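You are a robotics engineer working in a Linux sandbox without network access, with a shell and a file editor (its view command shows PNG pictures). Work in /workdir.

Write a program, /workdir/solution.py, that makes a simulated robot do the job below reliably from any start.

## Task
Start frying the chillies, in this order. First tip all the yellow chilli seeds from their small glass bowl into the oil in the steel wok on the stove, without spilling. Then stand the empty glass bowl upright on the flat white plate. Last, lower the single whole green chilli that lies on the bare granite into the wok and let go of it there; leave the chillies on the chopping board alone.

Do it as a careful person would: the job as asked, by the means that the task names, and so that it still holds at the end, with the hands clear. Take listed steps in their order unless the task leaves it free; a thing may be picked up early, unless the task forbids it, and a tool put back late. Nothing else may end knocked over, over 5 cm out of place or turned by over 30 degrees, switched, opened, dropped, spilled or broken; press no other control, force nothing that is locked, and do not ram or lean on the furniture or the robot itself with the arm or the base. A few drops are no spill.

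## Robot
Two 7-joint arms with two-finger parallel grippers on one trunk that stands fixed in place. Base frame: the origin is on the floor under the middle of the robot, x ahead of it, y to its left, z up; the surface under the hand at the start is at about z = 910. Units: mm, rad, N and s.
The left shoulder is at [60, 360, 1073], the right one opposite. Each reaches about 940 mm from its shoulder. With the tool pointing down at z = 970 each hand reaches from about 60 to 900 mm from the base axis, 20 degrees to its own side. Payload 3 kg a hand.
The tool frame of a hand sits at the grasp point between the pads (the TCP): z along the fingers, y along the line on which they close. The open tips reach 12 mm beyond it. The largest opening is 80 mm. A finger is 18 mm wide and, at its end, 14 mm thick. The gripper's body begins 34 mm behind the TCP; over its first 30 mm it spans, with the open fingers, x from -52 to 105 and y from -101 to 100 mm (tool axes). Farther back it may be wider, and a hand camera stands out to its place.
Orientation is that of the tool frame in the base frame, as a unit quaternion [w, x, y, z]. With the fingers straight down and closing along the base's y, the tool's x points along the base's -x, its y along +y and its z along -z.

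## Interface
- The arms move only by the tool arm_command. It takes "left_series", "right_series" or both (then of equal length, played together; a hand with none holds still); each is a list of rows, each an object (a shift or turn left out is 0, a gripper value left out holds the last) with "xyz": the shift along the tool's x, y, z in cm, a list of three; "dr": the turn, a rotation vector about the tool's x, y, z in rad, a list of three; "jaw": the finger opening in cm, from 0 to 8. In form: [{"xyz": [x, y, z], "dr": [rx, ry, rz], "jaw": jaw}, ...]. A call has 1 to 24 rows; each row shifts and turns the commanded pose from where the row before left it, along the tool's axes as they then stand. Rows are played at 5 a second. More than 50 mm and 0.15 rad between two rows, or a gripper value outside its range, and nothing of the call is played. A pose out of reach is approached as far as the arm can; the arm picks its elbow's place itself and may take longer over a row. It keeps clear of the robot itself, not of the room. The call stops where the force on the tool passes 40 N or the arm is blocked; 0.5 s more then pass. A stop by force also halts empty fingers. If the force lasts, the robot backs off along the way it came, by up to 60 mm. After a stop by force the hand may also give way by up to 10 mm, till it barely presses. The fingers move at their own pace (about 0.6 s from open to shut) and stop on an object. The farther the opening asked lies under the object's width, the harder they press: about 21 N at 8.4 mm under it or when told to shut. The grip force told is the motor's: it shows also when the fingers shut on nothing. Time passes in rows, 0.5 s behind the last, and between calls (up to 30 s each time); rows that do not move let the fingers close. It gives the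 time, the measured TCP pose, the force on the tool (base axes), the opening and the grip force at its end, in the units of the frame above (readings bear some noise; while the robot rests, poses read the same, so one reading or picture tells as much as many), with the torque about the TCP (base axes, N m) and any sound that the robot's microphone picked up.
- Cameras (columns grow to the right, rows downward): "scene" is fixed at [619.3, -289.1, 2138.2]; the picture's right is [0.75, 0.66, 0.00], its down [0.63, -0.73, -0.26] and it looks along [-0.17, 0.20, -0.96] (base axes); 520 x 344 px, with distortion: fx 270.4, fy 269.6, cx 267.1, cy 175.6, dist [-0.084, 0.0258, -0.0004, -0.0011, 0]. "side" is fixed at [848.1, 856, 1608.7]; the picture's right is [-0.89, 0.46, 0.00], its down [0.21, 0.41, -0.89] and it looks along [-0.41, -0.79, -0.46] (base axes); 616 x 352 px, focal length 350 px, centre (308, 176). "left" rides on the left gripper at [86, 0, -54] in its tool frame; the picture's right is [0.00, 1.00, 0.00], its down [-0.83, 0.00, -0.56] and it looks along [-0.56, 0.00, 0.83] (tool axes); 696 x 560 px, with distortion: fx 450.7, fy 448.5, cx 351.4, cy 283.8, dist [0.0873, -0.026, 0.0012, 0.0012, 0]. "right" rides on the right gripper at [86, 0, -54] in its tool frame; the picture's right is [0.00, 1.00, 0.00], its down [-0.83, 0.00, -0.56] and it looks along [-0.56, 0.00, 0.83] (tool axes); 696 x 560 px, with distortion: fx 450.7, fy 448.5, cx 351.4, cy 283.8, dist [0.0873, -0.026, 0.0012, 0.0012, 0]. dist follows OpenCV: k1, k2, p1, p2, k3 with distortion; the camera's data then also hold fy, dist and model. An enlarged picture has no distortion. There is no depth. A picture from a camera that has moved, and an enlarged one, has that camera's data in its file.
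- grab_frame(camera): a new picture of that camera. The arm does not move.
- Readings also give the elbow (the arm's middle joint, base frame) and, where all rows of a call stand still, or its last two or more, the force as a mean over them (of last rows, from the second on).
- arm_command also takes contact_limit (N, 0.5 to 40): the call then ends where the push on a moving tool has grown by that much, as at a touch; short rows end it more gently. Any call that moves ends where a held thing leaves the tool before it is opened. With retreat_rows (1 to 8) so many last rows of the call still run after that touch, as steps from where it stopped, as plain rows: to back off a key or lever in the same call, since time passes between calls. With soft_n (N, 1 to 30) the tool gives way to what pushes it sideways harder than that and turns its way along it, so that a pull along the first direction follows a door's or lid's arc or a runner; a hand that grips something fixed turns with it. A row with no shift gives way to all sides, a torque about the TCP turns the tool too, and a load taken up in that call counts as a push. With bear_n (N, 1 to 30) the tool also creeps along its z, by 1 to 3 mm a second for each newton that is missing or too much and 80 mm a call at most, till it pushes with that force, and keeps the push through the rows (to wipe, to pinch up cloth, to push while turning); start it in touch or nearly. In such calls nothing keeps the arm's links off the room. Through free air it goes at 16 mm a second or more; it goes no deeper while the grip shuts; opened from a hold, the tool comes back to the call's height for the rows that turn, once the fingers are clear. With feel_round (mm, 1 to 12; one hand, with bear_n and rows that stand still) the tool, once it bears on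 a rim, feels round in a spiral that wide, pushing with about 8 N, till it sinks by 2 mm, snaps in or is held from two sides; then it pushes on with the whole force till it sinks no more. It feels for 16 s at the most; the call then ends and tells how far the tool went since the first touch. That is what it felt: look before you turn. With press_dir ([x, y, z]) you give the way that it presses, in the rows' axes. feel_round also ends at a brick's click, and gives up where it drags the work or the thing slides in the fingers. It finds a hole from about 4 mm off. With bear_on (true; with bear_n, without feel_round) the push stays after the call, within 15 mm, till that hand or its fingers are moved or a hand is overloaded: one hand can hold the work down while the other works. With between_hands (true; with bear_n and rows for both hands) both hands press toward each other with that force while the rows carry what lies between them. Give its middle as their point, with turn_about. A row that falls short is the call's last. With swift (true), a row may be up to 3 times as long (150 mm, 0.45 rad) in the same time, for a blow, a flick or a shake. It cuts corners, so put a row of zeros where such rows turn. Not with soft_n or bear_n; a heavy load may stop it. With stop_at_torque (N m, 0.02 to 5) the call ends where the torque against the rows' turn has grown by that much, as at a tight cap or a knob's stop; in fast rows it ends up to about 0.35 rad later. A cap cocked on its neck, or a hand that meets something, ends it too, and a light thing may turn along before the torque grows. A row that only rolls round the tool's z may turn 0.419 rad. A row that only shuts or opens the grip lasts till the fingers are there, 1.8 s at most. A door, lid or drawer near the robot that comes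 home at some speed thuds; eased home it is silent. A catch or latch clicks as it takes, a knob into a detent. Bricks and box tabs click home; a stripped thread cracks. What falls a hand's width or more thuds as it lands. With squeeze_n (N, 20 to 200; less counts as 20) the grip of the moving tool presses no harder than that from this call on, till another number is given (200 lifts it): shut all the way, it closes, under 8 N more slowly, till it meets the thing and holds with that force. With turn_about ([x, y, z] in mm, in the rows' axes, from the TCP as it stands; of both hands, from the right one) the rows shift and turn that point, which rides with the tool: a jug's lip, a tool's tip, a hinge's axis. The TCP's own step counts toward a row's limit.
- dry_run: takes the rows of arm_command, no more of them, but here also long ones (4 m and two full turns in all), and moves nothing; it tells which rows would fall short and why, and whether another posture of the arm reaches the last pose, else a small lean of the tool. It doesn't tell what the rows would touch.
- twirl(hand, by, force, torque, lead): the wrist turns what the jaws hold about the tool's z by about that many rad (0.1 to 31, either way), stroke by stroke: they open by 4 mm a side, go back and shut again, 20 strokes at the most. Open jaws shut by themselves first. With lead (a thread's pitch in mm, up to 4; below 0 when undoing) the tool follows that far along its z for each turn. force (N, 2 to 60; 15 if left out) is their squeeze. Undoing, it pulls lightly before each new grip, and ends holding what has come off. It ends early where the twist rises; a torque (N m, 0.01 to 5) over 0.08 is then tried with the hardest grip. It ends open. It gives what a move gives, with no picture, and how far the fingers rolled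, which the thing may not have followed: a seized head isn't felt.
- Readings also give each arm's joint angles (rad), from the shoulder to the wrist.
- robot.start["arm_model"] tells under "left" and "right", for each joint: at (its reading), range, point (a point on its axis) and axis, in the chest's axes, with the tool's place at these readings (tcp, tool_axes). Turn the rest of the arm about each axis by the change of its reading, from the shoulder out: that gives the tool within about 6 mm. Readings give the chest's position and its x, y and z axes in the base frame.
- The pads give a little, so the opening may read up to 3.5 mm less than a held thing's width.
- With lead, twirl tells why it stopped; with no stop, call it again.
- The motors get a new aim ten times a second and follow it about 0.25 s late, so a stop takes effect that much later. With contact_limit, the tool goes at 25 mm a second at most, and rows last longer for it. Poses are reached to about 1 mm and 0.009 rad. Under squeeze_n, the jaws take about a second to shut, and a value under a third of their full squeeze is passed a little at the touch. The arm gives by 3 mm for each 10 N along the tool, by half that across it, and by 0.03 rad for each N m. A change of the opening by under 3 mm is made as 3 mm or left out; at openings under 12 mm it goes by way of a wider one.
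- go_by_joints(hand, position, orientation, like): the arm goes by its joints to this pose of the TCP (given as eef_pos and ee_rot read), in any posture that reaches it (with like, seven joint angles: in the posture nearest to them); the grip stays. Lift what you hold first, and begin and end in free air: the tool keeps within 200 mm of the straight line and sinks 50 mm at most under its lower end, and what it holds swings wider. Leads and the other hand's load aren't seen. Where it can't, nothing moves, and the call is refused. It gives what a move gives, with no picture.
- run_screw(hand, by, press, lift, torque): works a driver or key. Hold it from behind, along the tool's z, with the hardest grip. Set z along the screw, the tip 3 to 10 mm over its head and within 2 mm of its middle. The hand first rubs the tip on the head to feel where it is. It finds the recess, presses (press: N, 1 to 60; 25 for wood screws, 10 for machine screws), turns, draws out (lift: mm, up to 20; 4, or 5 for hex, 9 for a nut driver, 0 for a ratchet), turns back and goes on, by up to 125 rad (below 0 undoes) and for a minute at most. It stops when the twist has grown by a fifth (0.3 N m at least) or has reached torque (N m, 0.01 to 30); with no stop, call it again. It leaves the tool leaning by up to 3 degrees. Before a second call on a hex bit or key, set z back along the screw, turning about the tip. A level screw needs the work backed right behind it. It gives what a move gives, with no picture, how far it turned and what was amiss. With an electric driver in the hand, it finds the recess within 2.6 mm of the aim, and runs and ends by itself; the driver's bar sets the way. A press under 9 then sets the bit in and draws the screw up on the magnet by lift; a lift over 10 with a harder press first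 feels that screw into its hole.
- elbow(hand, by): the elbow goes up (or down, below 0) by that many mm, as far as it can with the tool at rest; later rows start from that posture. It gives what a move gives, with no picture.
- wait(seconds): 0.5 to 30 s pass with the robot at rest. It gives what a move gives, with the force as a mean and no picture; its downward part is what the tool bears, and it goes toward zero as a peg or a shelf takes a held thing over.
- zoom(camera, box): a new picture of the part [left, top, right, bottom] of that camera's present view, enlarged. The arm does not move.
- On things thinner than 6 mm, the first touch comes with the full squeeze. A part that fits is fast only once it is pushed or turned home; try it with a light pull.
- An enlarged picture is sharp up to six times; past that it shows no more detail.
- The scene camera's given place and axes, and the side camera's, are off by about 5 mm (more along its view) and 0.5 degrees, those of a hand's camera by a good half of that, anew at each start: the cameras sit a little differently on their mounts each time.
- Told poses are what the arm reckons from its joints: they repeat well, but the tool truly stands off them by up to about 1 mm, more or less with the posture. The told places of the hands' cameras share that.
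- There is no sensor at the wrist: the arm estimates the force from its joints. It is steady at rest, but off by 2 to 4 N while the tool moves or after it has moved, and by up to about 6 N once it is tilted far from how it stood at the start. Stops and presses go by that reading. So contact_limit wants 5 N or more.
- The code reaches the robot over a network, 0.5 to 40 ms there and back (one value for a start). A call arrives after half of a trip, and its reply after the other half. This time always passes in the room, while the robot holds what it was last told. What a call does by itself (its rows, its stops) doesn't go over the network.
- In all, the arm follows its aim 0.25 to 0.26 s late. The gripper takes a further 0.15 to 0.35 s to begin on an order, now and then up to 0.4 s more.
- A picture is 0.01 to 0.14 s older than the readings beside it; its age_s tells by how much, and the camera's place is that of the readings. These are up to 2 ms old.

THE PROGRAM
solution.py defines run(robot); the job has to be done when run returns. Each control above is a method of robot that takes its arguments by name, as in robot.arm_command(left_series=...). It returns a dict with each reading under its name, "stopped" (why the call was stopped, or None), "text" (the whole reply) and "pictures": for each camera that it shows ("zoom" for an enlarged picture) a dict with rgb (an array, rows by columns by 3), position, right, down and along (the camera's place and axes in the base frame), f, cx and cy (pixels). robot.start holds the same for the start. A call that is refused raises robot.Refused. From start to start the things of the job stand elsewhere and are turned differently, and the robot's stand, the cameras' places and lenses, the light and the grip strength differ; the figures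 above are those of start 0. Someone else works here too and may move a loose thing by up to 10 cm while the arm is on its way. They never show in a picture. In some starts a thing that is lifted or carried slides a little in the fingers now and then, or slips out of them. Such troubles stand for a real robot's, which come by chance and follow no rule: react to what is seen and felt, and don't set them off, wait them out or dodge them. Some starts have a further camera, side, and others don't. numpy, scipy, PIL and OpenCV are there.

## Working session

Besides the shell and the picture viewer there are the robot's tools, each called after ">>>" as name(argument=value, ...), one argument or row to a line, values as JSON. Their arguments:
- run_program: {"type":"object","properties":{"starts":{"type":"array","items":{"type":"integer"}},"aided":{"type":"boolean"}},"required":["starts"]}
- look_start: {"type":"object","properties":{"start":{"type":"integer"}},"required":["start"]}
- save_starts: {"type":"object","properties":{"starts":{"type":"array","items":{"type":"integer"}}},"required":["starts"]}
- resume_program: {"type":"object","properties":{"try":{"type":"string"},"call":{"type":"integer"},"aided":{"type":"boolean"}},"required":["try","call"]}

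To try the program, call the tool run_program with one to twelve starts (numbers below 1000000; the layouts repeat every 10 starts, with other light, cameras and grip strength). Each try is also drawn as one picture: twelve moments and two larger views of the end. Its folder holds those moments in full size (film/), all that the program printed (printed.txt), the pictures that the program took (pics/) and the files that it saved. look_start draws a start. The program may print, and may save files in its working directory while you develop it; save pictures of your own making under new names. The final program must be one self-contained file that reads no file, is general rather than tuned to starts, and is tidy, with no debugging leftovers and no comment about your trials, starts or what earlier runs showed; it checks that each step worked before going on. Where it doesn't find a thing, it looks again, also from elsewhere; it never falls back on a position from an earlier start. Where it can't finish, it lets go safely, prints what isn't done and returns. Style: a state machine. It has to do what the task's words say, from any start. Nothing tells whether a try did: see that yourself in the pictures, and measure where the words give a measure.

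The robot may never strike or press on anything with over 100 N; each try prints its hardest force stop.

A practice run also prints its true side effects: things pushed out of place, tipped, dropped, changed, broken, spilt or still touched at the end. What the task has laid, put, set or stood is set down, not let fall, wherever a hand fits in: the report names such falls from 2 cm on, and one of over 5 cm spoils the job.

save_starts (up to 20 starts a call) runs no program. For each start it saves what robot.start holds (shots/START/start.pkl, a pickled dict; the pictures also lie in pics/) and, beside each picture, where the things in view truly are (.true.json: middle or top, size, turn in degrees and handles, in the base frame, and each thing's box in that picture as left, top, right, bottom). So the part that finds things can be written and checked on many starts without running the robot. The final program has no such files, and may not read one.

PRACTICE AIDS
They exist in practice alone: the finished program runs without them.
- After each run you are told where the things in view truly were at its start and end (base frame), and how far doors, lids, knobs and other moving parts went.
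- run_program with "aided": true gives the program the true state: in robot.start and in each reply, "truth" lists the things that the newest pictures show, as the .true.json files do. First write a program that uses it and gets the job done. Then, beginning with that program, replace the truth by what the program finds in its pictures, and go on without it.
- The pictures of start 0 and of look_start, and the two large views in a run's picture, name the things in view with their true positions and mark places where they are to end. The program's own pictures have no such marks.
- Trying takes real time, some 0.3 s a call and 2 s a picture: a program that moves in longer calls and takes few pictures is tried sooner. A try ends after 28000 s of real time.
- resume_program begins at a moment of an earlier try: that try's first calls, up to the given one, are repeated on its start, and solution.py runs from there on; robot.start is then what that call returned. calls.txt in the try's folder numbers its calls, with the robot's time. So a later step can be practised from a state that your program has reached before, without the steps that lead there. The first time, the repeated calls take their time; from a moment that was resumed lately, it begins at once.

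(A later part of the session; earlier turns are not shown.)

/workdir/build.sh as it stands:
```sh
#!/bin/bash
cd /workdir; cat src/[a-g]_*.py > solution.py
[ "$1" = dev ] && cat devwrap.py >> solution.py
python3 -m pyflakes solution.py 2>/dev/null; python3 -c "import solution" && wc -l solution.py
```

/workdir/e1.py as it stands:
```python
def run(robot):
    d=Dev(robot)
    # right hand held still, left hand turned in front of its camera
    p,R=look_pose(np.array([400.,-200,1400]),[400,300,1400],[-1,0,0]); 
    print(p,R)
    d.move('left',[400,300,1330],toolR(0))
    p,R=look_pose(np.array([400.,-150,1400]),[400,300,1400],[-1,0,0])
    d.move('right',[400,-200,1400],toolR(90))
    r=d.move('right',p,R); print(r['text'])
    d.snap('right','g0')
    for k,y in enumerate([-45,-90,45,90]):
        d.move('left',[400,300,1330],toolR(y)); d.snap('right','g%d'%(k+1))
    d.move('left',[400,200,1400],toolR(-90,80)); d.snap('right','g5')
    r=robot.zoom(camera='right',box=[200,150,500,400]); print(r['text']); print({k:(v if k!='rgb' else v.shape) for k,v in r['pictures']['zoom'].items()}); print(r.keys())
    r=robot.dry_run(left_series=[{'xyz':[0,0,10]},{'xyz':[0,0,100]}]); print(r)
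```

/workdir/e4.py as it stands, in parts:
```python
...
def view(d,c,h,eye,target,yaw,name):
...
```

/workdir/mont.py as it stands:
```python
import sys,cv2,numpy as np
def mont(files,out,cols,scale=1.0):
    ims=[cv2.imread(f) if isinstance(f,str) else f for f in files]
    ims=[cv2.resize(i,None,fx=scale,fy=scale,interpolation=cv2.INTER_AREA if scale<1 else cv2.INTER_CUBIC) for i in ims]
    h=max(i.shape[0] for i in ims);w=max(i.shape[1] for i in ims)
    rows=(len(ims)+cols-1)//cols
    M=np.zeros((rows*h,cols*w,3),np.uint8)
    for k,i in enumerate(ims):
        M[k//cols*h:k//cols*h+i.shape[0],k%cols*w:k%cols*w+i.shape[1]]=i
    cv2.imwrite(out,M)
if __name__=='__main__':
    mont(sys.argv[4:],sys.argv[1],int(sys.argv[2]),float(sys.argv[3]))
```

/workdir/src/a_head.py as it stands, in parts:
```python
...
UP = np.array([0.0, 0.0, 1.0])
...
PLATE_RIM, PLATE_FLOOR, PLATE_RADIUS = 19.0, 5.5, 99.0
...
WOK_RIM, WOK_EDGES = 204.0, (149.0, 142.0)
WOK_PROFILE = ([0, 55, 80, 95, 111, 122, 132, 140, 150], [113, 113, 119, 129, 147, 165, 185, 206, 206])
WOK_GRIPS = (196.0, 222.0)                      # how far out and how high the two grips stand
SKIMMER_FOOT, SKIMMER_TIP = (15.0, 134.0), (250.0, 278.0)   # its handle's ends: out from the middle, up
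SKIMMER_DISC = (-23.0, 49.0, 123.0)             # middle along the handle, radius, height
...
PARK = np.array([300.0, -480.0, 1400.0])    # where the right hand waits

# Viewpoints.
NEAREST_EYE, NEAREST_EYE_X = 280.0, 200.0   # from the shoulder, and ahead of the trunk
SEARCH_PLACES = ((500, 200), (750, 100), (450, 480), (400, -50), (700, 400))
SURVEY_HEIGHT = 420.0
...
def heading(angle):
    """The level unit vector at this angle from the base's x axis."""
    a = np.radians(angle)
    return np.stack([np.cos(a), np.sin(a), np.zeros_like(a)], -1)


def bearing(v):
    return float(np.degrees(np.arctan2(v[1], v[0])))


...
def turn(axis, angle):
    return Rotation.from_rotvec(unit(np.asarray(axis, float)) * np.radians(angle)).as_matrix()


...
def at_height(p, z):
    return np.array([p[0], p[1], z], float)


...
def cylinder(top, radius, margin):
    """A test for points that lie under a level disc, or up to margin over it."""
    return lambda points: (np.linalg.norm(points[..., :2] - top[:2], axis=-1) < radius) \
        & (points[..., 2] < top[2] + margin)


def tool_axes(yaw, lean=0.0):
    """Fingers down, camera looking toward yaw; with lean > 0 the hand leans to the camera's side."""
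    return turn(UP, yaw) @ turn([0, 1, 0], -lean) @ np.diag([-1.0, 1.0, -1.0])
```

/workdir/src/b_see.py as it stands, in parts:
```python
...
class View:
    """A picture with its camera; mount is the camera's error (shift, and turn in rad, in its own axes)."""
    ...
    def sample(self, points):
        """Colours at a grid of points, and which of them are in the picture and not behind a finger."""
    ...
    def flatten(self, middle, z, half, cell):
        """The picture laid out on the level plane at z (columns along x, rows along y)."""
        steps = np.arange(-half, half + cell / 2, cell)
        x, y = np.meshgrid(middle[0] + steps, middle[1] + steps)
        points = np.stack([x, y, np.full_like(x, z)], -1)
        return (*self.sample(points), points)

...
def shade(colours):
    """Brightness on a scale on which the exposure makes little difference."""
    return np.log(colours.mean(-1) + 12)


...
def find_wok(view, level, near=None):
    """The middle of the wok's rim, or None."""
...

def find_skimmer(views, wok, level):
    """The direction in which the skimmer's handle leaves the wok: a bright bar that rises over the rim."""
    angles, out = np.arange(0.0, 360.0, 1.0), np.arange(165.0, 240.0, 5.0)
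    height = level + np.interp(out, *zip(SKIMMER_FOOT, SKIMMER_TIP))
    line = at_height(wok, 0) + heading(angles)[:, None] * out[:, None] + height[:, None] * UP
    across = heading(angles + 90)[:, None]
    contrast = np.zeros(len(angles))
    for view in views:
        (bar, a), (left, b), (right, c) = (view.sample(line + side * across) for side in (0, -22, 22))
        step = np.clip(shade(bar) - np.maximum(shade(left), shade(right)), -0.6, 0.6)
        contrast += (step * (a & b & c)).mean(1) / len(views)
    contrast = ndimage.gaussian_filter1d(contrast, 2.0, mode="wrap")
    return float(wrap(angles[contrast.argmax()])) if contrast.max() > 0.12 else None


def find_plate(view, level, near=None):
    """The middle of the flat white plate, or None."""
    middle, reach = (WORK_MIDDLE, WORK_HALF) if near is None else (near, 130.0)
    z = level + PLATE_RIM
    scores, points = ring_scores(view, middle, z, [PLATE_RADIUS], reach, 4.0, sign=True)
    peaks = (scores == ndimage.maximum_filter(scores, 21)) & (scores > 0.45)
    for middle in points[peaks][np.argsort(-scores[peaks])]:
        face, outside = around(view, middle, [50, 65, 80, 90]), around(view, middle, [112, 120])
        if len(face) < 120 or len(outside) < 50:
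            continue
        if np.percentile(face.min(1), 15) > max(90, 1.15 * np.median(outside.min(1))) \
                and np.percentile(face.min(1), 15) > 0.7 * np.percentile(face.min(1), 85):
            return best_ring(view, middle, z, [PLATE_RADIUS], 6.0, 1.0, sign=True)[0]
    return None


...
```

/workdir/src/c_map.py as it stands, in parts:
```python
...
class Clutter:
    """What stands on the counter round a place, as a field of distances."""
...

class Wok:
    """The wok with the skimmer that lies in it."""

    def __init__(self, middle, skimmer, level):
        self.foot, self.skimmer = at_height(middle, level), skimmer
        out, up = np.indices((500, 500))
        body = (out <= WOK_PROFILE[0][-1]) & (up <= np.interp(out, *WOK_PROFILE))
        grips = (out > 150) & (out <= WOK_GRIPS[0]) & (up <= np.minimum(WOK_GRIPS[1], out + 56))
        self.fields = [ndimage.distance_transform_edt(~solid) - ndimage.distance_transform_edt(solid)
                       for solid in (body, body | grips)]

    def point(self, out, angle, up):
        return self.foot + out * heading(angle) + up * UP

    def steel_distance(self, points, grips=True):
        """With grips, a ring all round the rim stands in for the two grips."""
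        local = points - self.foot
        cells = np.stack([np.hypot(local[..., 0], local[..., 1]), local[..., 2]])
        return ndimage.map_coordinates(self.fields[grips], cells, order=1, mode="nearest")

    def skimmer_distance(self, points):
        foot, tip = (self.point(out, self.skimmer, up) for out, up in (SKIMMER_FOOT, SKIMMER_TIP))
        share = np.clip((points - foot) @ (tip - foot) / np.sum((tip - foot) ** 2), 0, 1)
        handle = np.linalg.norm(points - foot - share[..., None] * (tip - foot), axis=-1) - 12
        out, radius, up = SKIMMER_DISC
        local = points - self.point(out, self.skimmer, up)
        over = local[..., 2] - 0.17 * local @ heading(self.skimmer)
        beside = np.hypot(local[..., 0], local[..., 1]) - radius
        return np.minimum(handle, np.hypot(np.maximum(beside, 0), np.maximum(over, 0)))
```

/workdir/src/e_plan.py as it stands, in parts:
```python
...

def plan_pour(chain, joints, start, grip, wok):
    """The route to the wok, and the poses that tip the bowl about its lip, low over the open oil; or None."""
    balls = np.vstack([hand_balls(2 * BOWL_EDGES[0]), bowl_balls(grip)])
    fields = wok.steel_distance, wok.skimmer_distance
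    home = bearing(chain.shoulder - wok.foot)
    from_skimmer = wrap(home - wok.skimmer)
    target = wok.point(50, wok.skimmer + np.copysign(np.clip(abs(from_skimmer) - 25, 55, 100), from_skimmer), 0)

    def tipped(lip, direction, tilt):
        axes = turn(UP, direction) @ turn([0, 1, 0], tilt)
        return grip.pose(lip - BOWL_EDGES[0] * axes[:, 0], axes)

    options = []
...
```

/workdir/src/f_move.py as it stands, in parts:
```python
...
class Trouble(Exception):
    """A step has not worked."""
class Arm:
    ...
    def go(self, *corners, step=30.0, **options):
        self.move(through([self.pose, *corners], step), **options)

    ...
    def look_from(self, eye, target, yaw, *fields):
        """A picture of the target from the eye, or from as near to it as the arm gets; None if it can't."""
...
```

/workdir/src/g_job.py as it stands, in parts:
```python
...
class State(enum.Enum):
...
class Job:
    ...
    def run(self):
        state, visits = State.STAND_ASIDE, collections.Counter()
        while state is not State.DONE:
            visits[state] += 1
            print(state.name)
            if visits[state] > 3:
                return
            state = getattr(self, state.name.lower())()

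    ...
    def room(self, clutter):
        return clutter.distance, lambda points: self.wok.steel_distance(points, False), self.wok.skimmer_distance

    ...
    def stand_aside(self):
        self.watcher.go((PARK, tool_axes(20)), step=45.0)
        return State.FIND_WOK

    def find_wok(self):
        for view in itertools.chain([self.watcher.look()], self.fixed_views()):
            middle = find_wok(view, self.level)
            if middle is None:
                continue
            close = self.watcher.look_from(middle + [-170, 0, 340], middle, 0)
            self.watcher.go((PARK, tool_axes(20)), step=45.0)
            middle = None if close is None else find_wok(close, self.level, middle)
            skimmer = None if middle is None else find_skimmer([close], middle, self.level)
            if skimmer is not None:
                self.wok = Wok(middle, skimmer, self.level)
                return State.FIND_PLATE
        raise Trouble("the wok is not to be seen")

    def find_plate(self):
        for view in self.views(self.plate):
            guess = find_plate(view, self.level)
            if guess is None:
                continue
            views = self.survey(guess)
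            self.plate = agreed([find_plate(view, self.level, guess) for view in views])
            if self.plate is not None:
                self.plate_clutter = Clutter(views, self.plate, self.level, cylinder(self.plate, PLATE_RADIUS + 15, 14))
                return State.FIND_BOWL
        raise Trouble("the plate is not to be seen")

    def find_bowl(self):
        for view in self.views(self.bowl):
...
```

```bash
cd /workdir && grep -v "survey" runs/006_start3/log.txt | cut -c1-330 | sed 's/left_series/L/; s/steel //g'
```

```text
1 t=2.4 stand_aside/go/move {'right_series': 9} p=[300.2, -480.2, 1399.4] F=[2.3, 0.6, 1.0] w=80.1/0.1 q=[0.61, -0.85, -0.42, 1.78, -0.37, 2.13, -0.24]  
2 find_wok/look PIC right [('chilli seed ', [801.0, 54.0, 929.0], -63.0, 0), ('kadai', [622.0, -210.0, 1076.0], -89.0, 0), ('serving plat', [366.0, 382.0, 920.0], -2.0, 0), ('chilli', [402.0, 198.0, 920.0], 63.0, 0)]
3 t=4.8 find_wok/look_from {'right_series': 9} p=[535.6, -215.7, 1389.4] F=[0.1, -1.3, 1.9] w=80.1/0.0 q=[0.63, 0.11, -0.4, 1.06, 0.08, 2.1, 0.27]  
4 find_wok/look_from/look PIC right [('chilli seed ', [801.0, 54.0, 929.0], -63.0, 0), ('kadai', [622.0, -210.0, 1076.0], -89.0, 0), ('serving plat', [366.0, 382.0, 920.0], -2.0, 0), ('chilli', [402.0, 198.0, 920.0], 63.0, 0), ('skimme', [558.0, -265.0, 1103.0], -142.0, 10)]
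5 t=6.9 find_wok/go/move {'right_series': 8} p=[300.4, -481.3, 1400.7] F=[2.1, -0.6, 1.4] w=80.1/0.0 q=[0.61, -0.84, -0.43, 1.78, -0.36, 2.13, -0.24]  
6 find_plate/views/fixed_views PIC scene [('chilli seed ', [801.0, 54.0, 929.0], -63.0, 0), ('kadai', [622.0, -210.0, 1076.0], -89.0, 0), ('serving plat', [366.0, 382.0, 920.0], -2.0, 0), ('chilli', [402.0, 198.0, 920.0], 63.0, 0)]
19 find_bowl/views/fixed_views PIC scene [('chilli seed ', [801.0, 54.0, 929.0], -63.0, 0), ('kadai', [622.0, -210.0, 1076.0], -89.0, 0), ('serving plat', [366.0, 382.0, 920.0], -2.0, 0), ('chilli', [402.0, 198.0, 920.0], 63.0, 0)]
32 t=60.6 take_bowl/move {'L': 22} p=[556.7, 110.8, 1238.4] F=[-0.1, -0.3, -1.2] w=80.1/0.0 q=[0.42, -0.1, 0.02, 1.8, 0.08, 1.32, -0.44]  
33 t=61.5 take_bowl/move {'L': 2} p=[546.9, 126.3, 1240.1] F=[0.2, 0.8, -0.3] w=80.1/0.0 q=[0.47, -0.22, -0.04, 1.96, 0.07, 1.15, -0.28]  
34 t=63.8 take_bowl/go/move {'L': 9} p=[701.1, 54.7, 1065.2] F=[0.0, 3.6, -0.5] w=80.1/0.0 q=[0.45, 0.38, -0.02, 1.65, 0.11, 0.87, -0.33]  
35 t=69.5 take_bowl/go/move {'L': 5, 'contact_limit': 6.0} p=[800.4, 52.9, 986.8] F=[1.0, -0.6, -0.4] w=80.1/0.2 q=[0.39, 0.77, -0.02, 1.21, 0.11, 0.92, -0.38]  
36 take_bowl/look PIC left [('chilli seed ', [801.0, 54.0, 929.0], -63.0, 0), ('kadai', [623.0, -213.0, 1076.0], -90.0, 0), ('serving plat', [366.0, 382.0, 920.0], -2.0, 0), ('chilli', [402.0, 198.0, 920.0], 63.0, 0)]
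37 t=72.0 take_bowl/go/move {'L': 3, 'contact_limit': 6.0} p=[799.6, 53.4, 941.0] F=[-0.1, 1.1, -1.0] w=80.1/0.0 q=[0.39, 0.82, -0.01, 1.24, 0.12, 0.84, -0.38]  
38 take_bowl/look PIC left [('chilli seed ', [801.0, 54.0, 929.0], -63.0, 0), ('kadai', [623.0, -213.0, 1076.0], -90.0, 0), ('serving plat', [366.0, 382.0, 920.0], -2.0, 0), ('chilli', [402.0, 198.0, 920.0], 63.0, 0)]
39 t=73.4 take_bowl/set_jaw {'L': 1, 'squeeze_n': 25.0} p=[799.6, 53.4, 941.1] F=[0.6, 1.0, -1.1] w=70.7/23.2 q=[0.39, 0.82, -0.01, 1.24, 0.12, 0.84, -0.38]  
40 take_bowl/look PIC left [('chilli seed ', [800.0, 53.0, 929.0], -63.0, 0), ('kadai', [623.0, -213.0, 1076.0], -90.0, 0), ('serving plat', [366.0, 382.0, 920.0], -2.0, 0), ('chilli', [402.0, 198.0, 920.0], 63.0, 0)]
41 t=74.7 take_bowl/go/move {'L': 4} p=[798.8, 53.3, 985.1] F=[-1.3, 0.8, -2.3] w=70.7/23.6 q=[0.39, 0.77, -0.01, 1.22, 0.11, 0.91, -0.38]  
42 take_bowl/look PIC left [('chilli seed ', [799.0, 53.0, 973.0], -64.0, 0), ('kadai', [623.0, -213.0, 1076.0], -90.0, 0), ('serving plat', [366.0, 382.0, 920.0], -2.0, 0), ('chilli', [402.0, 198.0, 920.0], 63.0, 0)]
43 t=79.2 take_bowl/go/move {'L': 20} p=[546.7, 127.5, 1239.7] F=[-0.4, 0.8, -2.3] w=70.7/23.0 q=[0.42, -0.22, 0.0, 1.96, 0.08, 1.15, -0.3]  
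44 take_bowl/look PIC left [('chilli seed ', [547.0, 127.0, 1228.0], -64.0, 1), ('kadai', [622.0, -213.0, 1076.0], -90.0, 0), ('serving plat', [366.0, 382.0, 920.0], -2.0, 0), ('chilli', [402.0, 198.0, 920.0], 63.0, 0), ('skimme', [556.0, -266.0, 1103.0], -144.0, 10)]
45 t=84.2 pour/move {'L': 22} p=[506.6, 38.9, 1237.6] F=[1.0, 2.0, -1.5] w=70.7/22.9 q=[0.56, -0.02, -0.04, 1.68, 0.26, 1.52, -1.69]  
46 t=88.8 pour/move {'L': 20} p=[471.0, -42.3, 1234.8] F=[0.4, 1.9, -0.2] w=70.7/22.5 q=[0.7, 0.26, 0.06, 1.27, 0.06, 1.86, -2.81]  
47 pour/look PIC left [('chilli seed ', [471.0, -42.0, 1223.0], 131.0, 0), ('kadai', [622.0, -213.0, 1076.0], -90.0, 0), ('serving plat', [366.0, 382.0, 920.0], -2.0, 0), ('chilli', [402.0, 198.0, 920.0], 63.0, 0), ('skimme', [556.0, -266.0, 1103.0], -144.0, 10)]
48 t=93.8 pour/move {'L': 22} p=[608.8, -211.7, 1156.9] F=[-1.0, 1.8, -3.4] w=70.7/23.1 q=[0.85, 0.45, -0.02, 1.45, -0.39, 0.64, -2.51]  
49 t=98.8 pour/move {'L': 22} p=[585.3, -200.4, 1177.3] F=[-0.6, 4.0, -4.2] w=70.7/22.8 q=[1.49, 0.43, -0.79, 1.63, -2.11, 0.28, -0.66]  
50 t=101.3 pour/move {'L': 10} p=[575.1, -195.5, 1228.3] F=[-2.5, 7.0, -4.7] w=70.7/22.7 q=[1.57, 0.35, -0.77, 1.76, -2.45, 0.7, -0.39]  
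51 t=103.3 _run_code/pour {'seconds': 1.5} p=[574.9, -195.4, 1227.8] F=[-2.5, 6.7, -4.1] w=70.7/23.2 q=[1.57, 0.35, -0.77, 1.76, -2.45, 0.7, -0.39]  
52 pour/look PIC left [('chilli seed ', [585.0, -200.0, 1233.0], 18.0, 117), ('kadai', [622.0, -213.0, 1076.0], -90.0, 0), ('serving plat', [366.0, 382.0, 920.0], -2.0, 0), ('chilli', [402.0, 198.0, 920.0], 63.0, 0), ('skimme', [556.0, -266.0, 1103.0], -144.0, 10)]
53 pour/look PIC right [('chilli seed ', [585.0, -200.0, 1233.0], 18.0, 117), ('kadai', [622.0, -213.0, 1076.0], -90.0, 0), ('serving plat', [366.0, 382.0, 920.0], -2.0, 0), ('chilli', [402.0, 198.0, 920.0], 63.0, 0), ('skimme', [556.0, -266.0, 1103.0], -144.0, 10)]
54 t=108.2 pour/move {'L': 22} p=[568.9, -146.0, 1192.6] F=[0.3, 0.9, -1.5] w=70.7/22.8 q=[0.78, 0.4, 0.03, 1.28, -0.1, 1.26, -2.76]  
55 t=110.0 pour/move {'L': 6} p=[471.2, -42.0, 1235.7] F=[-0.4, -0.1, -2.1] w=70.7/22.8 q=[0.7, 0.25, 0.06, 1.27, 0.06, 1.86, -2.82]  
56 pour/look PIC left [('chilli seed ', [471.0, -42.0, 1224.0], 131.0, 1), ('kadai', [622.0, -213.0, 1076.0], -90.0, 0), ('serving plat', [366.0, 382.0, 920.0], -2.0, 0), ('chilli', [402.0, 198.0, 920.0], 63.0, 0), ('skimme', [556.0, -266.0, 1103.0], -144.0, 10)]
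57 pour/look PIC right [('chilli seed ', [471.0, -41.0, 1224.0], 131.0, 1), ('kadai', [622.0, -213.0, 1076.0], -90.0, 0), ('serving plat', [366.0, 382.0, 920.0], -2.0, 0), ('chilli', [402.0, 198.0, 920.0], 63.0, 0), ('skimme', [556.0, -266.0, 1103.0], -144.0, 10)]
58 t=115.2 stand_bowl/move {'L': 22} p=[408.0, 209.4, 1237.6] F=[0.0, 0.7, -0.3] w=70.7/23.2 q=[0.22, -0.73, 0.12, 2.37, 0.14, 1.25, -0.23]  
59 t=119.0 stand_bowl/move {'L': 16} p=[365.6, 381.8, 1239.6] F=[-0.6, 0.0, 0.0] w=70.7/22.8 q=[-0.54, -0.88, 0.39, 2.35, 0.06, 1.56, 1.31]  
60 t=120.7 stand_bowl/go/move {'L': 6} p=[364.1, 380.9, 1071.7] F=[-1.2, 0.1, 0.5] w=70.3/22.9 q=[-0.47, -0.9, 0.5, 2.78, 0.14, 1.16, 1.39]  
61 stand_bowl/look PIC left [('chilli seed ', [364.0, 381.0, 1060.0], 66.0, 1), ('kadai', [622.0, -213.0, 1076.0], -90.0, 0), ('serving plat', [366.0, 382.0, 920.0], -2.0, 0), ('chilli', [402.0, 198.0, 920.0], 63.0, 0)]
62 t=121.8 stand_bowl/go/move {'L': 3} p=[366.2, 382.1, 991.3] F=[1.2, 0.9, -0.9] w=70.3/22.7 q=[-0.49, -0.78, 0.61, 2.92, 0.2, 0.91, 1.43]  
63 t=124.5 stand_bowl {'L': 6, 'contact_limit': 6.0} p=[366.3, 380.9, 947.0] F=[-0.9, -0.4, 0.7] w=70.3/21.5 q=[-0.51, -0.66, 0.67, 2.97, 0.2, 0.74, 1.47] STOP stopped in row 6 (left hand): the force on the tool changed by as much as was asked; the commanded pose now lies on the row's line, as far along as the tool got
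64 t=125.6 stand_bowl/set_jaw {'L': 1} p=[366.3, 380.9, 947.0] F=[-1.2, -0.1, 0.0] w=80.1/0.1 q=[-0.51, -0.66, 0.67, 2.97, 0.2, 0.74, 1.47]  
65 t=127.0 stand_bowl/go/move {'L': 4} p=[365.6, 381.2, 991.4] F=[0.5, 0.8, -0.3] w=80.1/0.0 q=[-0.48, -0.79, 0.6, 2.92, 0.2, 0.9, 1.43]  
66 t=129.3 stand_bowl/go/move {'L': 9} p=[365.6, 381.6, 1240.4] F=[-0.2, 0.9, -0.1] w=80.1/0.0 q=[-0.53, -0.88, 0.39, 2.35, 0.05, 1.56, 1.32]  
67 t=133.4 check_bowl/views/look_from {'L': 18} p=[386.2, 375.1, 1298.7] F=[0.3, -0.3, 0.9] w=80.1/0.1 q=[-0.05, -0.3, 0.04, 1.77, -0.07, 2.22, -0.14]  
68 check_bowl/views/look_from/look PIC left [('chilli seed ', [367.0, 381.0, 935.0], 66.0, 0), ('kadai', [622.0, -213.0, 1076.0], -90.0, 0), ('serving plat', [366.0, 382.0, 920.0], -2.0, 0), ('chilli', [402.0, 198.0, 920.0], 63.0, 0)]
69 find_chilli/views/fixed_views PIC scene [('chilli seed ', [367.0, 381.0, 935.0], 66.0, 0), ('kadai', [622.0, -213.0, 1076.0], -90.0, 0), ('serving plat', [366.0, 382.0, 920.0], -2.0, 0), ('chilli', [402.0, 198.0, 920.0], 63.0, 0)]
82 t=156.2 take_chilli/set_jaw {'L': 1} p=[256.4, 85.4, 1229.4] F=[0.1, 3.8, -0.1] w=50.0/0.1 q=[0.64, -0.74, 0.62, 2.41, -0.59, 1.52, -1.53]  
83 t=158.9 take_chilli/move {'L': 11} p=[401.8, 199.0, 1239.2] F=[-0.5, 0.9, 0.0] w=50.0/0.0 q=[0.42, -0.56, 0.09, 2.19, -0.16, 1.52, -1.53]  
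84 t=160.8 take_chilli/go/move {'L': 7} p=[401.3, 199.2, 1050.4] F=[0.4, 0.7, 0.5] w=50.0/0.1 q=[0.43, -0.5, 0.1, 2.63, -0.19, 1.03, -1.43]  
85 take_chilli/look PIC left [('chilli seed ', [367.0, 381.0, 935.0], 66.0, 0), ('kadai', [622.0, -213.0, 1076.0], -90.0, 0), ('serving plat', [366.0, 382.0, 920.0], -2.0, 0), ('chilli', [402.0, 198.0, 920.0], 63.0, 0)]
86 t=164.6 take_chilli/go/move {'L': 3, 'contact_limit': 6.0} p=[402.4, 199.8, 971.8] F=[0.6, 2.0, 0.0] w=50.0/0.1 q=[0.4, -0.36, 0.11, 2.73, -0.25, 0.79, -1.36]  
87 take_chilli/look PIC left [('chilli seed ', [367.0, 381.0, 935.0], 66.0, 0), ('kadai', [622.0, -213.0, 1076.0], -90.0, 0), ('serving plat', [366.0, 382.0, 920.0], -2.0, 0), ('chilli', [402.0, 198.0, 920.0], 63.0, 0)]
88 t=167.0 take_chilli/go/move {'L': 2, 'contact_limit': 6.0} p=[402.2, 198.4, 925.4] F=[1.0, 1.4, 0.4] w=50.0/0.2 q=[0.38, -0.24, 0.12, 2.77, -0.3, 0.64, -1.31]  
89 t=169.1 take_chilli/set_jaw {'L': 1, 'squeeze_n': 25.0} p=[402.2, 198.4, 925.4] F=[1.0, 1.5, 0.5] w=12.6/22.7 q=[0.38, -0.24, 0.12, 2.77, -0.3, 0.64, -1.31]  
90 take_chilli/look PIC left [('chilli seed ', [367.0, 381.0, 935.0], 66.0, 0), ('kadai', [622.0, -213.0, 1076.0], -90.0, 0), ('serving plat', [366.0, 382.0, 920.0], -2.0, 0), ('chilli', [403.0, 198.0, 921.0], 62.0, 12)]
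91 t=170.4 take_chilli/go/move {'L': 4} p=[401.5, 198.7, 971.1] F=[-0.1, 0.8, 0.0] w=12.2/20.7 q=[0.4, -0.36, 0.11, 2.74, -0.25, 0.78, -1.36]  
92 t=173.8 take_chilli/go/move {'L': 14} p=[400.9, 199.5, 1239.8] F=[-1.1, 1.4, -0.5] w=12.2/20.8 q=[0.41, -0.57, 0.1, 2.2, -0.16, 1.52, -1.53]  
93 take_chilli/look PIC left [('chilli seed ', [367.0, 381.0, 935.0], 66.0, 0), ('kadai', [622.0, -213.0, 1076.0], -90.0, 0), ('serving plat', [366.0, 382.0, 920.0], -2.0, 0), ('chilli', [402.0, 199.0, 1235.0], 62.0, 13)]
94 t=178.9 lower_chilli/move {'L': 17} p=[445.0, -17.8, 1240.4] F=[0.2, 0.8, 0.4] w=12.2/21.0 q=[0.86, -0.13, -0.08, 1.81, 0.01, 1.36, -3.42]  
95 t=181.4 lower_chilli/go/move {'L': 9} p=[605.9, -172.9, 1145.5] F=[0.4, 2.1, -1.7] w=12.2/20.4 q=[0.8, 0.74, -0.05, 0.8, 0.05, 1.51, -3.44]  
96 lower_chilli/look PIC left [('chilli seed ', [367.0, 381.0, 935.0], 66.0, 0), ('kadai', [622.0, -213.0, 1076.0], -90.0, 0), ('serving plat', [366.0, 382.0, 920.0], -2.0, 0), ('chilli', [605.0, -173.0, 1141.0], -61.0, 13), ('skimme', [556.0, -266.0, 1103.0], -144.0, 10)]
97 t=185.8 lower_chilli {'L': 10, 'contact_limit': 6.0} p=[605.2, -173.8, 1057.3] F=[0.3, -0.2, 0.6] w=12.2/20.8 q=[0.79, 0.67, -0.03, 1.15, 0.04, 1.22, -3.44] STOP stopped in row 10 (left hand): the force on the tool changed by as much as was asked; the commanded pose now lies on the row's line, as far along as the to
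98 lower_chilli/look PIC left [('chilli seed ', [367.0, 381.0, 935.0], 66.0, 0), ('kadai', [622.0, -213.0, 1076.0], -90.0, 0), ('serving plat', [366.0, 382.0, 920.0], -2.0, 0), ('chilli', [604.0, -174.0, 1053.0], -61.0, 14), ('skimme', [556.0, -265.0, 1103.0], -143.0, 10)]
99 lower_chilli/look PIC right [('chilli seed ', [367.0, 381.0, 935.0], 66.0, 0), ('kadai', [622.0, -213.0, 1076.0], -90.0, 0), ('serving plat', [366.0, 382.0, 920.0], -2.0, 0), ('chilli', [604.0, -174.0, 1053.0], -61.0, 14), ('skimme', [556.0, -265.0, 1103.0], -143.0, 10)]
100 t=186.8 lower_chilli/set_jaw {'L': 1} p=[605.2, -173.8, 1057.3] F=[0.1, -0.2, 0.2] w=34.3/0.1 q=[0.79, 0.67, -0.03, 1.15, 0.04, 1.22, -3.44]  
101 lower_chilli/look PIC left [('chilli seed ', [367.0, 381.0, 935.0], 66.0, 0), ('kadai', [622.0, -213.0, 1076.0], -90.0, 0), ('serving plat', [366.0, 382.0, 920.0], -2.0, 0), ('chilli', [611.0, -171.0, 1045.0], -55.0, 87), ('skimme', [556.0, -265.0, 1103.0], -143.0, 10)]
102 t=188.9 lower_chilli/go/move {'L': 8} p=[605.1, -171.8, 1146.1] F=[0.3, 1.6, 0.5] w=34.3/0.1 q=[0.77, 0.72, -0.01, 0.84, 0.03, 1.48, -3.43]  
103 t=191.3 lower_chilli/go/move {'L': 9} p=[446.5, -18.2, 1240.7] F=[0.1, 1.0, -1.5] w=34.3/0.0 q=[0.75, -0.13, 0.02, 1.8, 0.02, 1.36, -3.44]  
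104 check_chilli/look PIC right [('chilli seed ', [367.0, 381.0, 935.0], 66.0, 0), ('kadai', [622.0, -213.0, 1076.0], -90.0, 0), ('serving plat', [366.0, 382.0, 920.0], -2.0, 0), ('chilli', [625.0, -163.0, 1044.0], -60.0, 159), ('skimme', [556.0, -265.0, 1103.0], -143.0, 10)]
```

View /workdir/runs/006_start3/film.png

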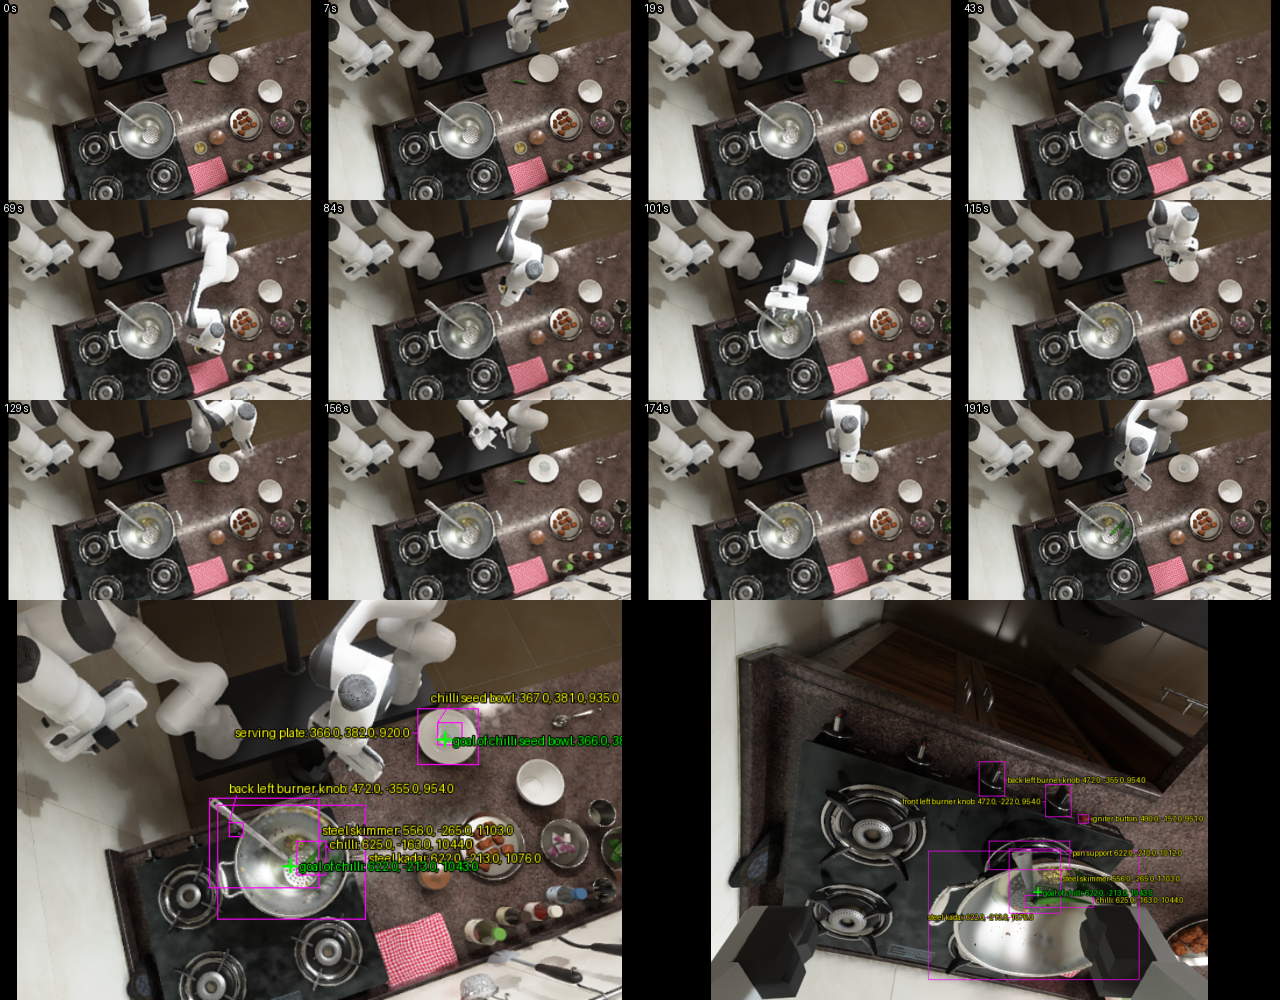

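```bash
cd /workdir && grep "^31 " runs/006_start3/log.txt | cut -c1-300; cat > lib.py <<'E'
import pickle,time,sys,glob,os
from mont import mont
exec(''.join(open(f).read() for f in sorted(glob.glob('/workdir/src/[a-g]_*.py'))))
np.set_printoptions(precision=2,suppress=True,linewidth=200)
def L(f): return pickle.load(open(f,'rb'))
def pics(run,where='',cam=''):
    out=[]
    for f in sorted(glob.glob(f'/workdir/runs/{run}/[0-9][0-9][0-9]_*{cam}.pkl')):
        p=L(f)
        if where in p['where']: p['file']=f; out.append(p)
    return out
def T(p): return {t['name']:t for t in p['truth']}
def bgr(a): return np.ascontiguousarray(np.clip(a,0,255).astype('u1')[...,::-1])
E
python3 - <<'E'
from lib import *
ims=[]
for r in ('006_start0','006_start3'):
    for p in pics(r,'find_wok'):
        w=np.array(T(p)['steel kadai']['centre']); v=View(p)
        print(find_wok(v,910.,w)-w)
        c,seen,P=v.flatten(w,910+215,240,1.0); im=bgr(c*seen[...,None])
        for rr in (149,190): cv2.circle(im,(240,240),rr,(0,0,255),1)
        ims.append(im)
mont(ims,'v/a.png',2)
E
```

```text
31 find_bowl/survey/look_from/look PIC left [('chilli seed ', [801.0, 54.0, 929.0], -63.0, 0), ('steel kadai', [622.0, -210.0, 1076.0], -89.0, 0), ('serving plat', [366.0, 382.0, 920.0], -2.0, 0), ('chilli', [402.0, 198.0, 920.0], 63.0, 0), ('steel skimme', [558.0, -265.0, 1103.0], -142.0, 10)]
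[-1.  3. 38.]
[-2.  0. 38.]
[ 5. -5. 38.]
[ 0. -3. 38.]
```

View /workdir/v/a.png

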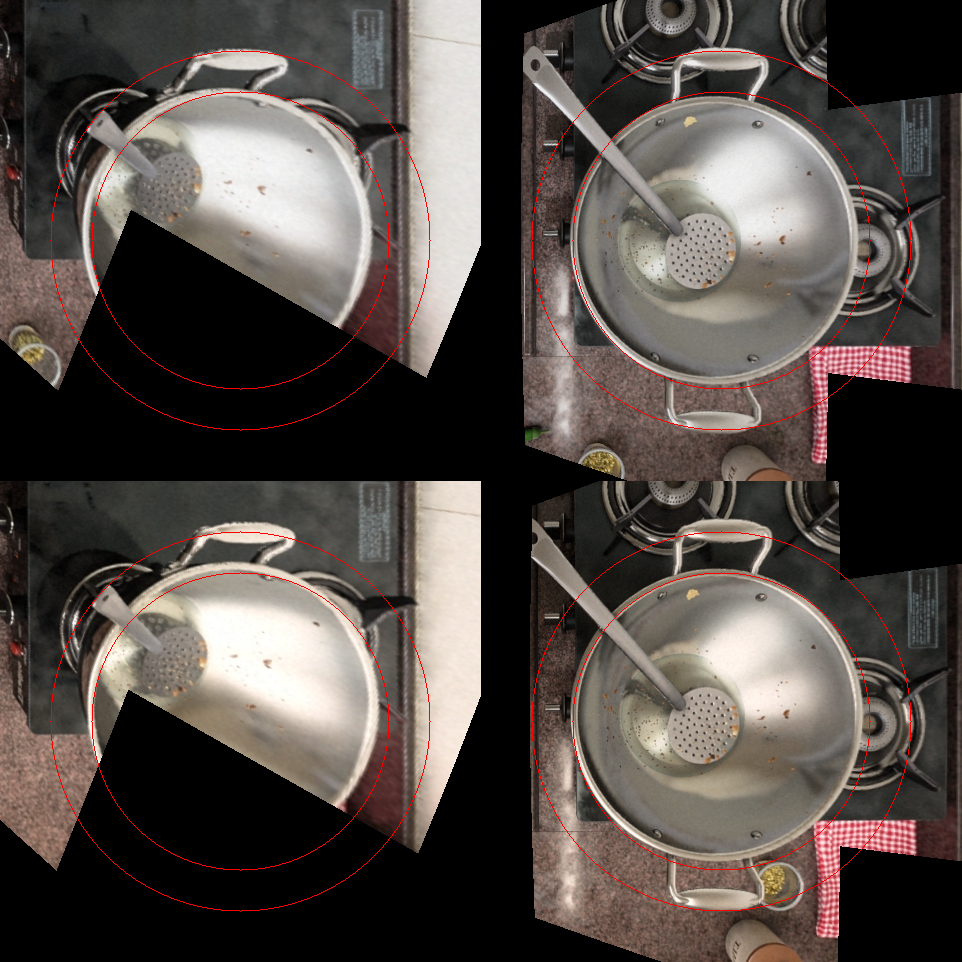

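```bash
cd /workdir && python3 - <<'E'
p='/workdir/src/b_see.py'; s=open(p).read()
a=s.index('def find_skimmer'); b=s.index('def find_plate')
s=s[:a]+'''def bar_contrast(view, line, across):
    """For each degree round the wok, how much brighter a line of points is than what lies on both its sides."""
    (bar, a), (left, b), (right, c) = (view.sample(line + side * across) for side in (0, -1, 1))
    step = np.clip(shade(bar) - np.maximum(shade(left), shade(right)), -0.6, 0.6)
    return ndimage.gaussian_filter1d((step * (a & b & c)).mean(1), 2.0, mode="wrap")


def find_handles(view, wok, level):
    """The directions from the wok's middle to the skimmer's handle and to one of the two grips, or None."""
    foot, angles = at_height(wok, level), np.arange(360.0)
    out, across = heading(angles)[:, None], heading(angles + 90)[:, None]
    steps = np.arange(165.0, 240.0, 5.0)[:, None]
    skimmer = bar_contrast(view, foot + steps * out + np.interp(steps, *zip(SKIMMER_FOOT, SKIMMER_TIP)) * UP, 22 * across)
    steps = np.arange(-36.0, 37.0, 4.0)[:, None]
    grips = bar_contrast(view, foot + (WOK_GRIP_BAR[0] - steps ** 2 / 400) * out + steps * across + WOK_GRIP_BAR[1] * UP,
                         18 * out)
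    grips = (grips + np.roll(grips, 180)) / 2
    if min(skimmer.max(), grips.max()) < 0.12:
        return None
    return angles[skimmer.argmax()], angles[grips.argmax()]


'''+s[b:]
open(p,'w').write(s)
p='/workdir/src/a_head.py'; s=open(p).read()
s=s.replace('''WOK_GRIPS = (196.0, 222.0)                      # how far out and how high the two grips stand
''','''WOK_GRIP_BAR = (183.0, 215.0)                   # how far out and how high the bars of its two grips lie
WOK_GRIP_BOX = ((140, -56, 185), (197, 56, 223))    # the space that a grip takes: out, across, up
''')
open(p,'w').write(s)
p='/workdir/src/c_map.py'; s=open(p).read()
a=s.index('class Wok:')
s=s[:a]+'''class Wok:
    """The wok with its grips and the skimmer that lies in it."""

    def __init__(self, middle, level, skimmer, grips):
        self.foot, self.skimmer, self.grips = at_height(middle, level), skimmer, grips
        out, up = np.indices((500, 500))
        body = (out <= WOK_PROFILE[0][-1]) & (up <= np.interp(out, *WOK_PROFILE))
        self.field = ndimage.distance_transform_edt(~body) - ndimage.distance_transform_edt(body)

    def point(self, out, angle, up):
        return self.foot + out * heading(angle) + up * UP

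    def distance(self, points):
        """How far these points are from the nearest steel."""
        local = points - self.foot
        cells = np.stack([np.hypot(local[..., 0], local[..., 1]), local[..., 2]])
        pan = ndimage.map_coordinates(self.field, cells, order=1, mode="nearest")
        folded = np.abs(local @ turn(UP, self.grips))
        grips = np.linalg.norm(folded - np.clip(folded, *WOK_GRIP_BOX), axis=-1)
        foot, tip = (self.point(out, self.skimmer, up) for out, up in (SKIMMER_FOOT, SKIMMER_TIP))
        share = np.clip((points - foot) @ (tip - foot) / np.sum((tip - foot) ** 2), 0, 1)
        handle = np.linalg.norm(points - foot - share[..., None] * (tip - foot), axis=-1) - 12
        out, radius, up = SKIMMER_DISC
        local = points - self.point(out, self.skimmer, up)
        over = local[..., 2] - 0.17 * local @ heading(self.skimmer)
        beside = np.hypot(local[..., 0], local[..., 1]) - radius
        disc = np.hypot(np.maximum(beside, 0), np.maximum(over, 0))
        return np.min([pan, grips, handle, disc], axis=0)


'''
open(p,'w').write(s)
p='/workdir/src/e_plan.py'; s=open(p).read()
s=s.replace("    fields = wok.steel_distance, wok.skimmer_distance\n","")
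a=s.index('def plan_pour'); s=s[:a]+s[a:].replace("*fields","wok.distance")
open(p,'w').write(s)
p='/workdir/src/g_job.py'; s=open(p).read()
s=s.replace("return clutter.distance, lambda points: self.wok.steel_distance(points, False), self.wok.skimmer_distance","return clutter.distance, self.wok.distance")
a=s.index("            self.watcher.go((PARK, tool_axes(20)), step=45.0)\n            middle = None"); b=s.index('        raise Trouble("the wok is not')
s=s[:a]+'''            self.watcher.look_from(middle + WATCH_POST, middle, bearing(-WATCH_POST))
            middle = None if close is None else find_wok(close, self.level, middle)
            handles = None if middle is None else find_handles(close, middle, self.level)
            if handles is not None:
                self.wok = Wok(middle, self.level, *handles)
                print(middle, handles)
                return State.FIND_PLATE
'''+s[b:]
s=s.replace("            print(state.name)\n","")
s=s.replace('''                self.plate_clutter = Clutter(views, self.plate, self.level, cylinder(self.plate, PLATE_RADIUS + 15, 14))
''','''                self.plate_clutter = Clutter(views, self.plate, self.level, cylinder(self.plate, PLATE_RADIUS + 15, 14))
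                wok = self.wok.point(0, 0, WOK_RIM)
                out = bearing(wok - self.arm.chain.shoulder)
                self.arm.look_from(wok - 150 * heading(out) + 330 * UP, wok, out - 150)
''')
open(p,'w').write(s)
p='/workdir/src/a_head.py'; s=open(p).read()
s=s.replace('''# Viewpoints.
''','''# Viewpoints.
WATCH_POST = np.array([-230.0, -290.0, 360.0])  # of the right camera, from the wok
''')
open(p,'w').write(s)
E
python3 - <<'E'
from lib import *
for r in ('006_start0','006_start3'):
    for p in pics(r,'find_wok'):
        w=np.array(T(p)['steel kadai']['centre']); v=View(p); print(find_handles(v,find_wok(v,910.,w),910.))
for n in (3,9,8,4):
    for k in 'w0','w1':
        p=L(f'runs/005_start{n}/{k}.pkl'); w=np.array(T(p)['steel kadai']['centre']); v=View(p); print(n,k,find_handles(v,find_wok(v,910.,w),910.))
E
./build.sh dev
```

```text
(np.float64(219.0), np.float64(86.0))
(np.float64(219.0), np.float64(91.0))
(np.float64(219.0), np.float64(87.0))
(np.float64(220.0), np.float64(90.0))
3 w0 (np.float64(219.0), np.float64(91.0))
3 w1 (np.float64(220.0), np.float64(91.0))
9 w0 (np.float64(219.0), np.float64(91.0))
9 w1 (np.float64(219.0), np.float64(93.0))
8 w0 (np.float64(219.0), np.float64(93.0))
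8 w1 (np.float64(220.0), np.float64(89.0))
4 w0 (np.float64(219.0), np.float64(90.0))
4 w1 (np.float64(220.0), np.float64(91.0))
1144 solution.py
```

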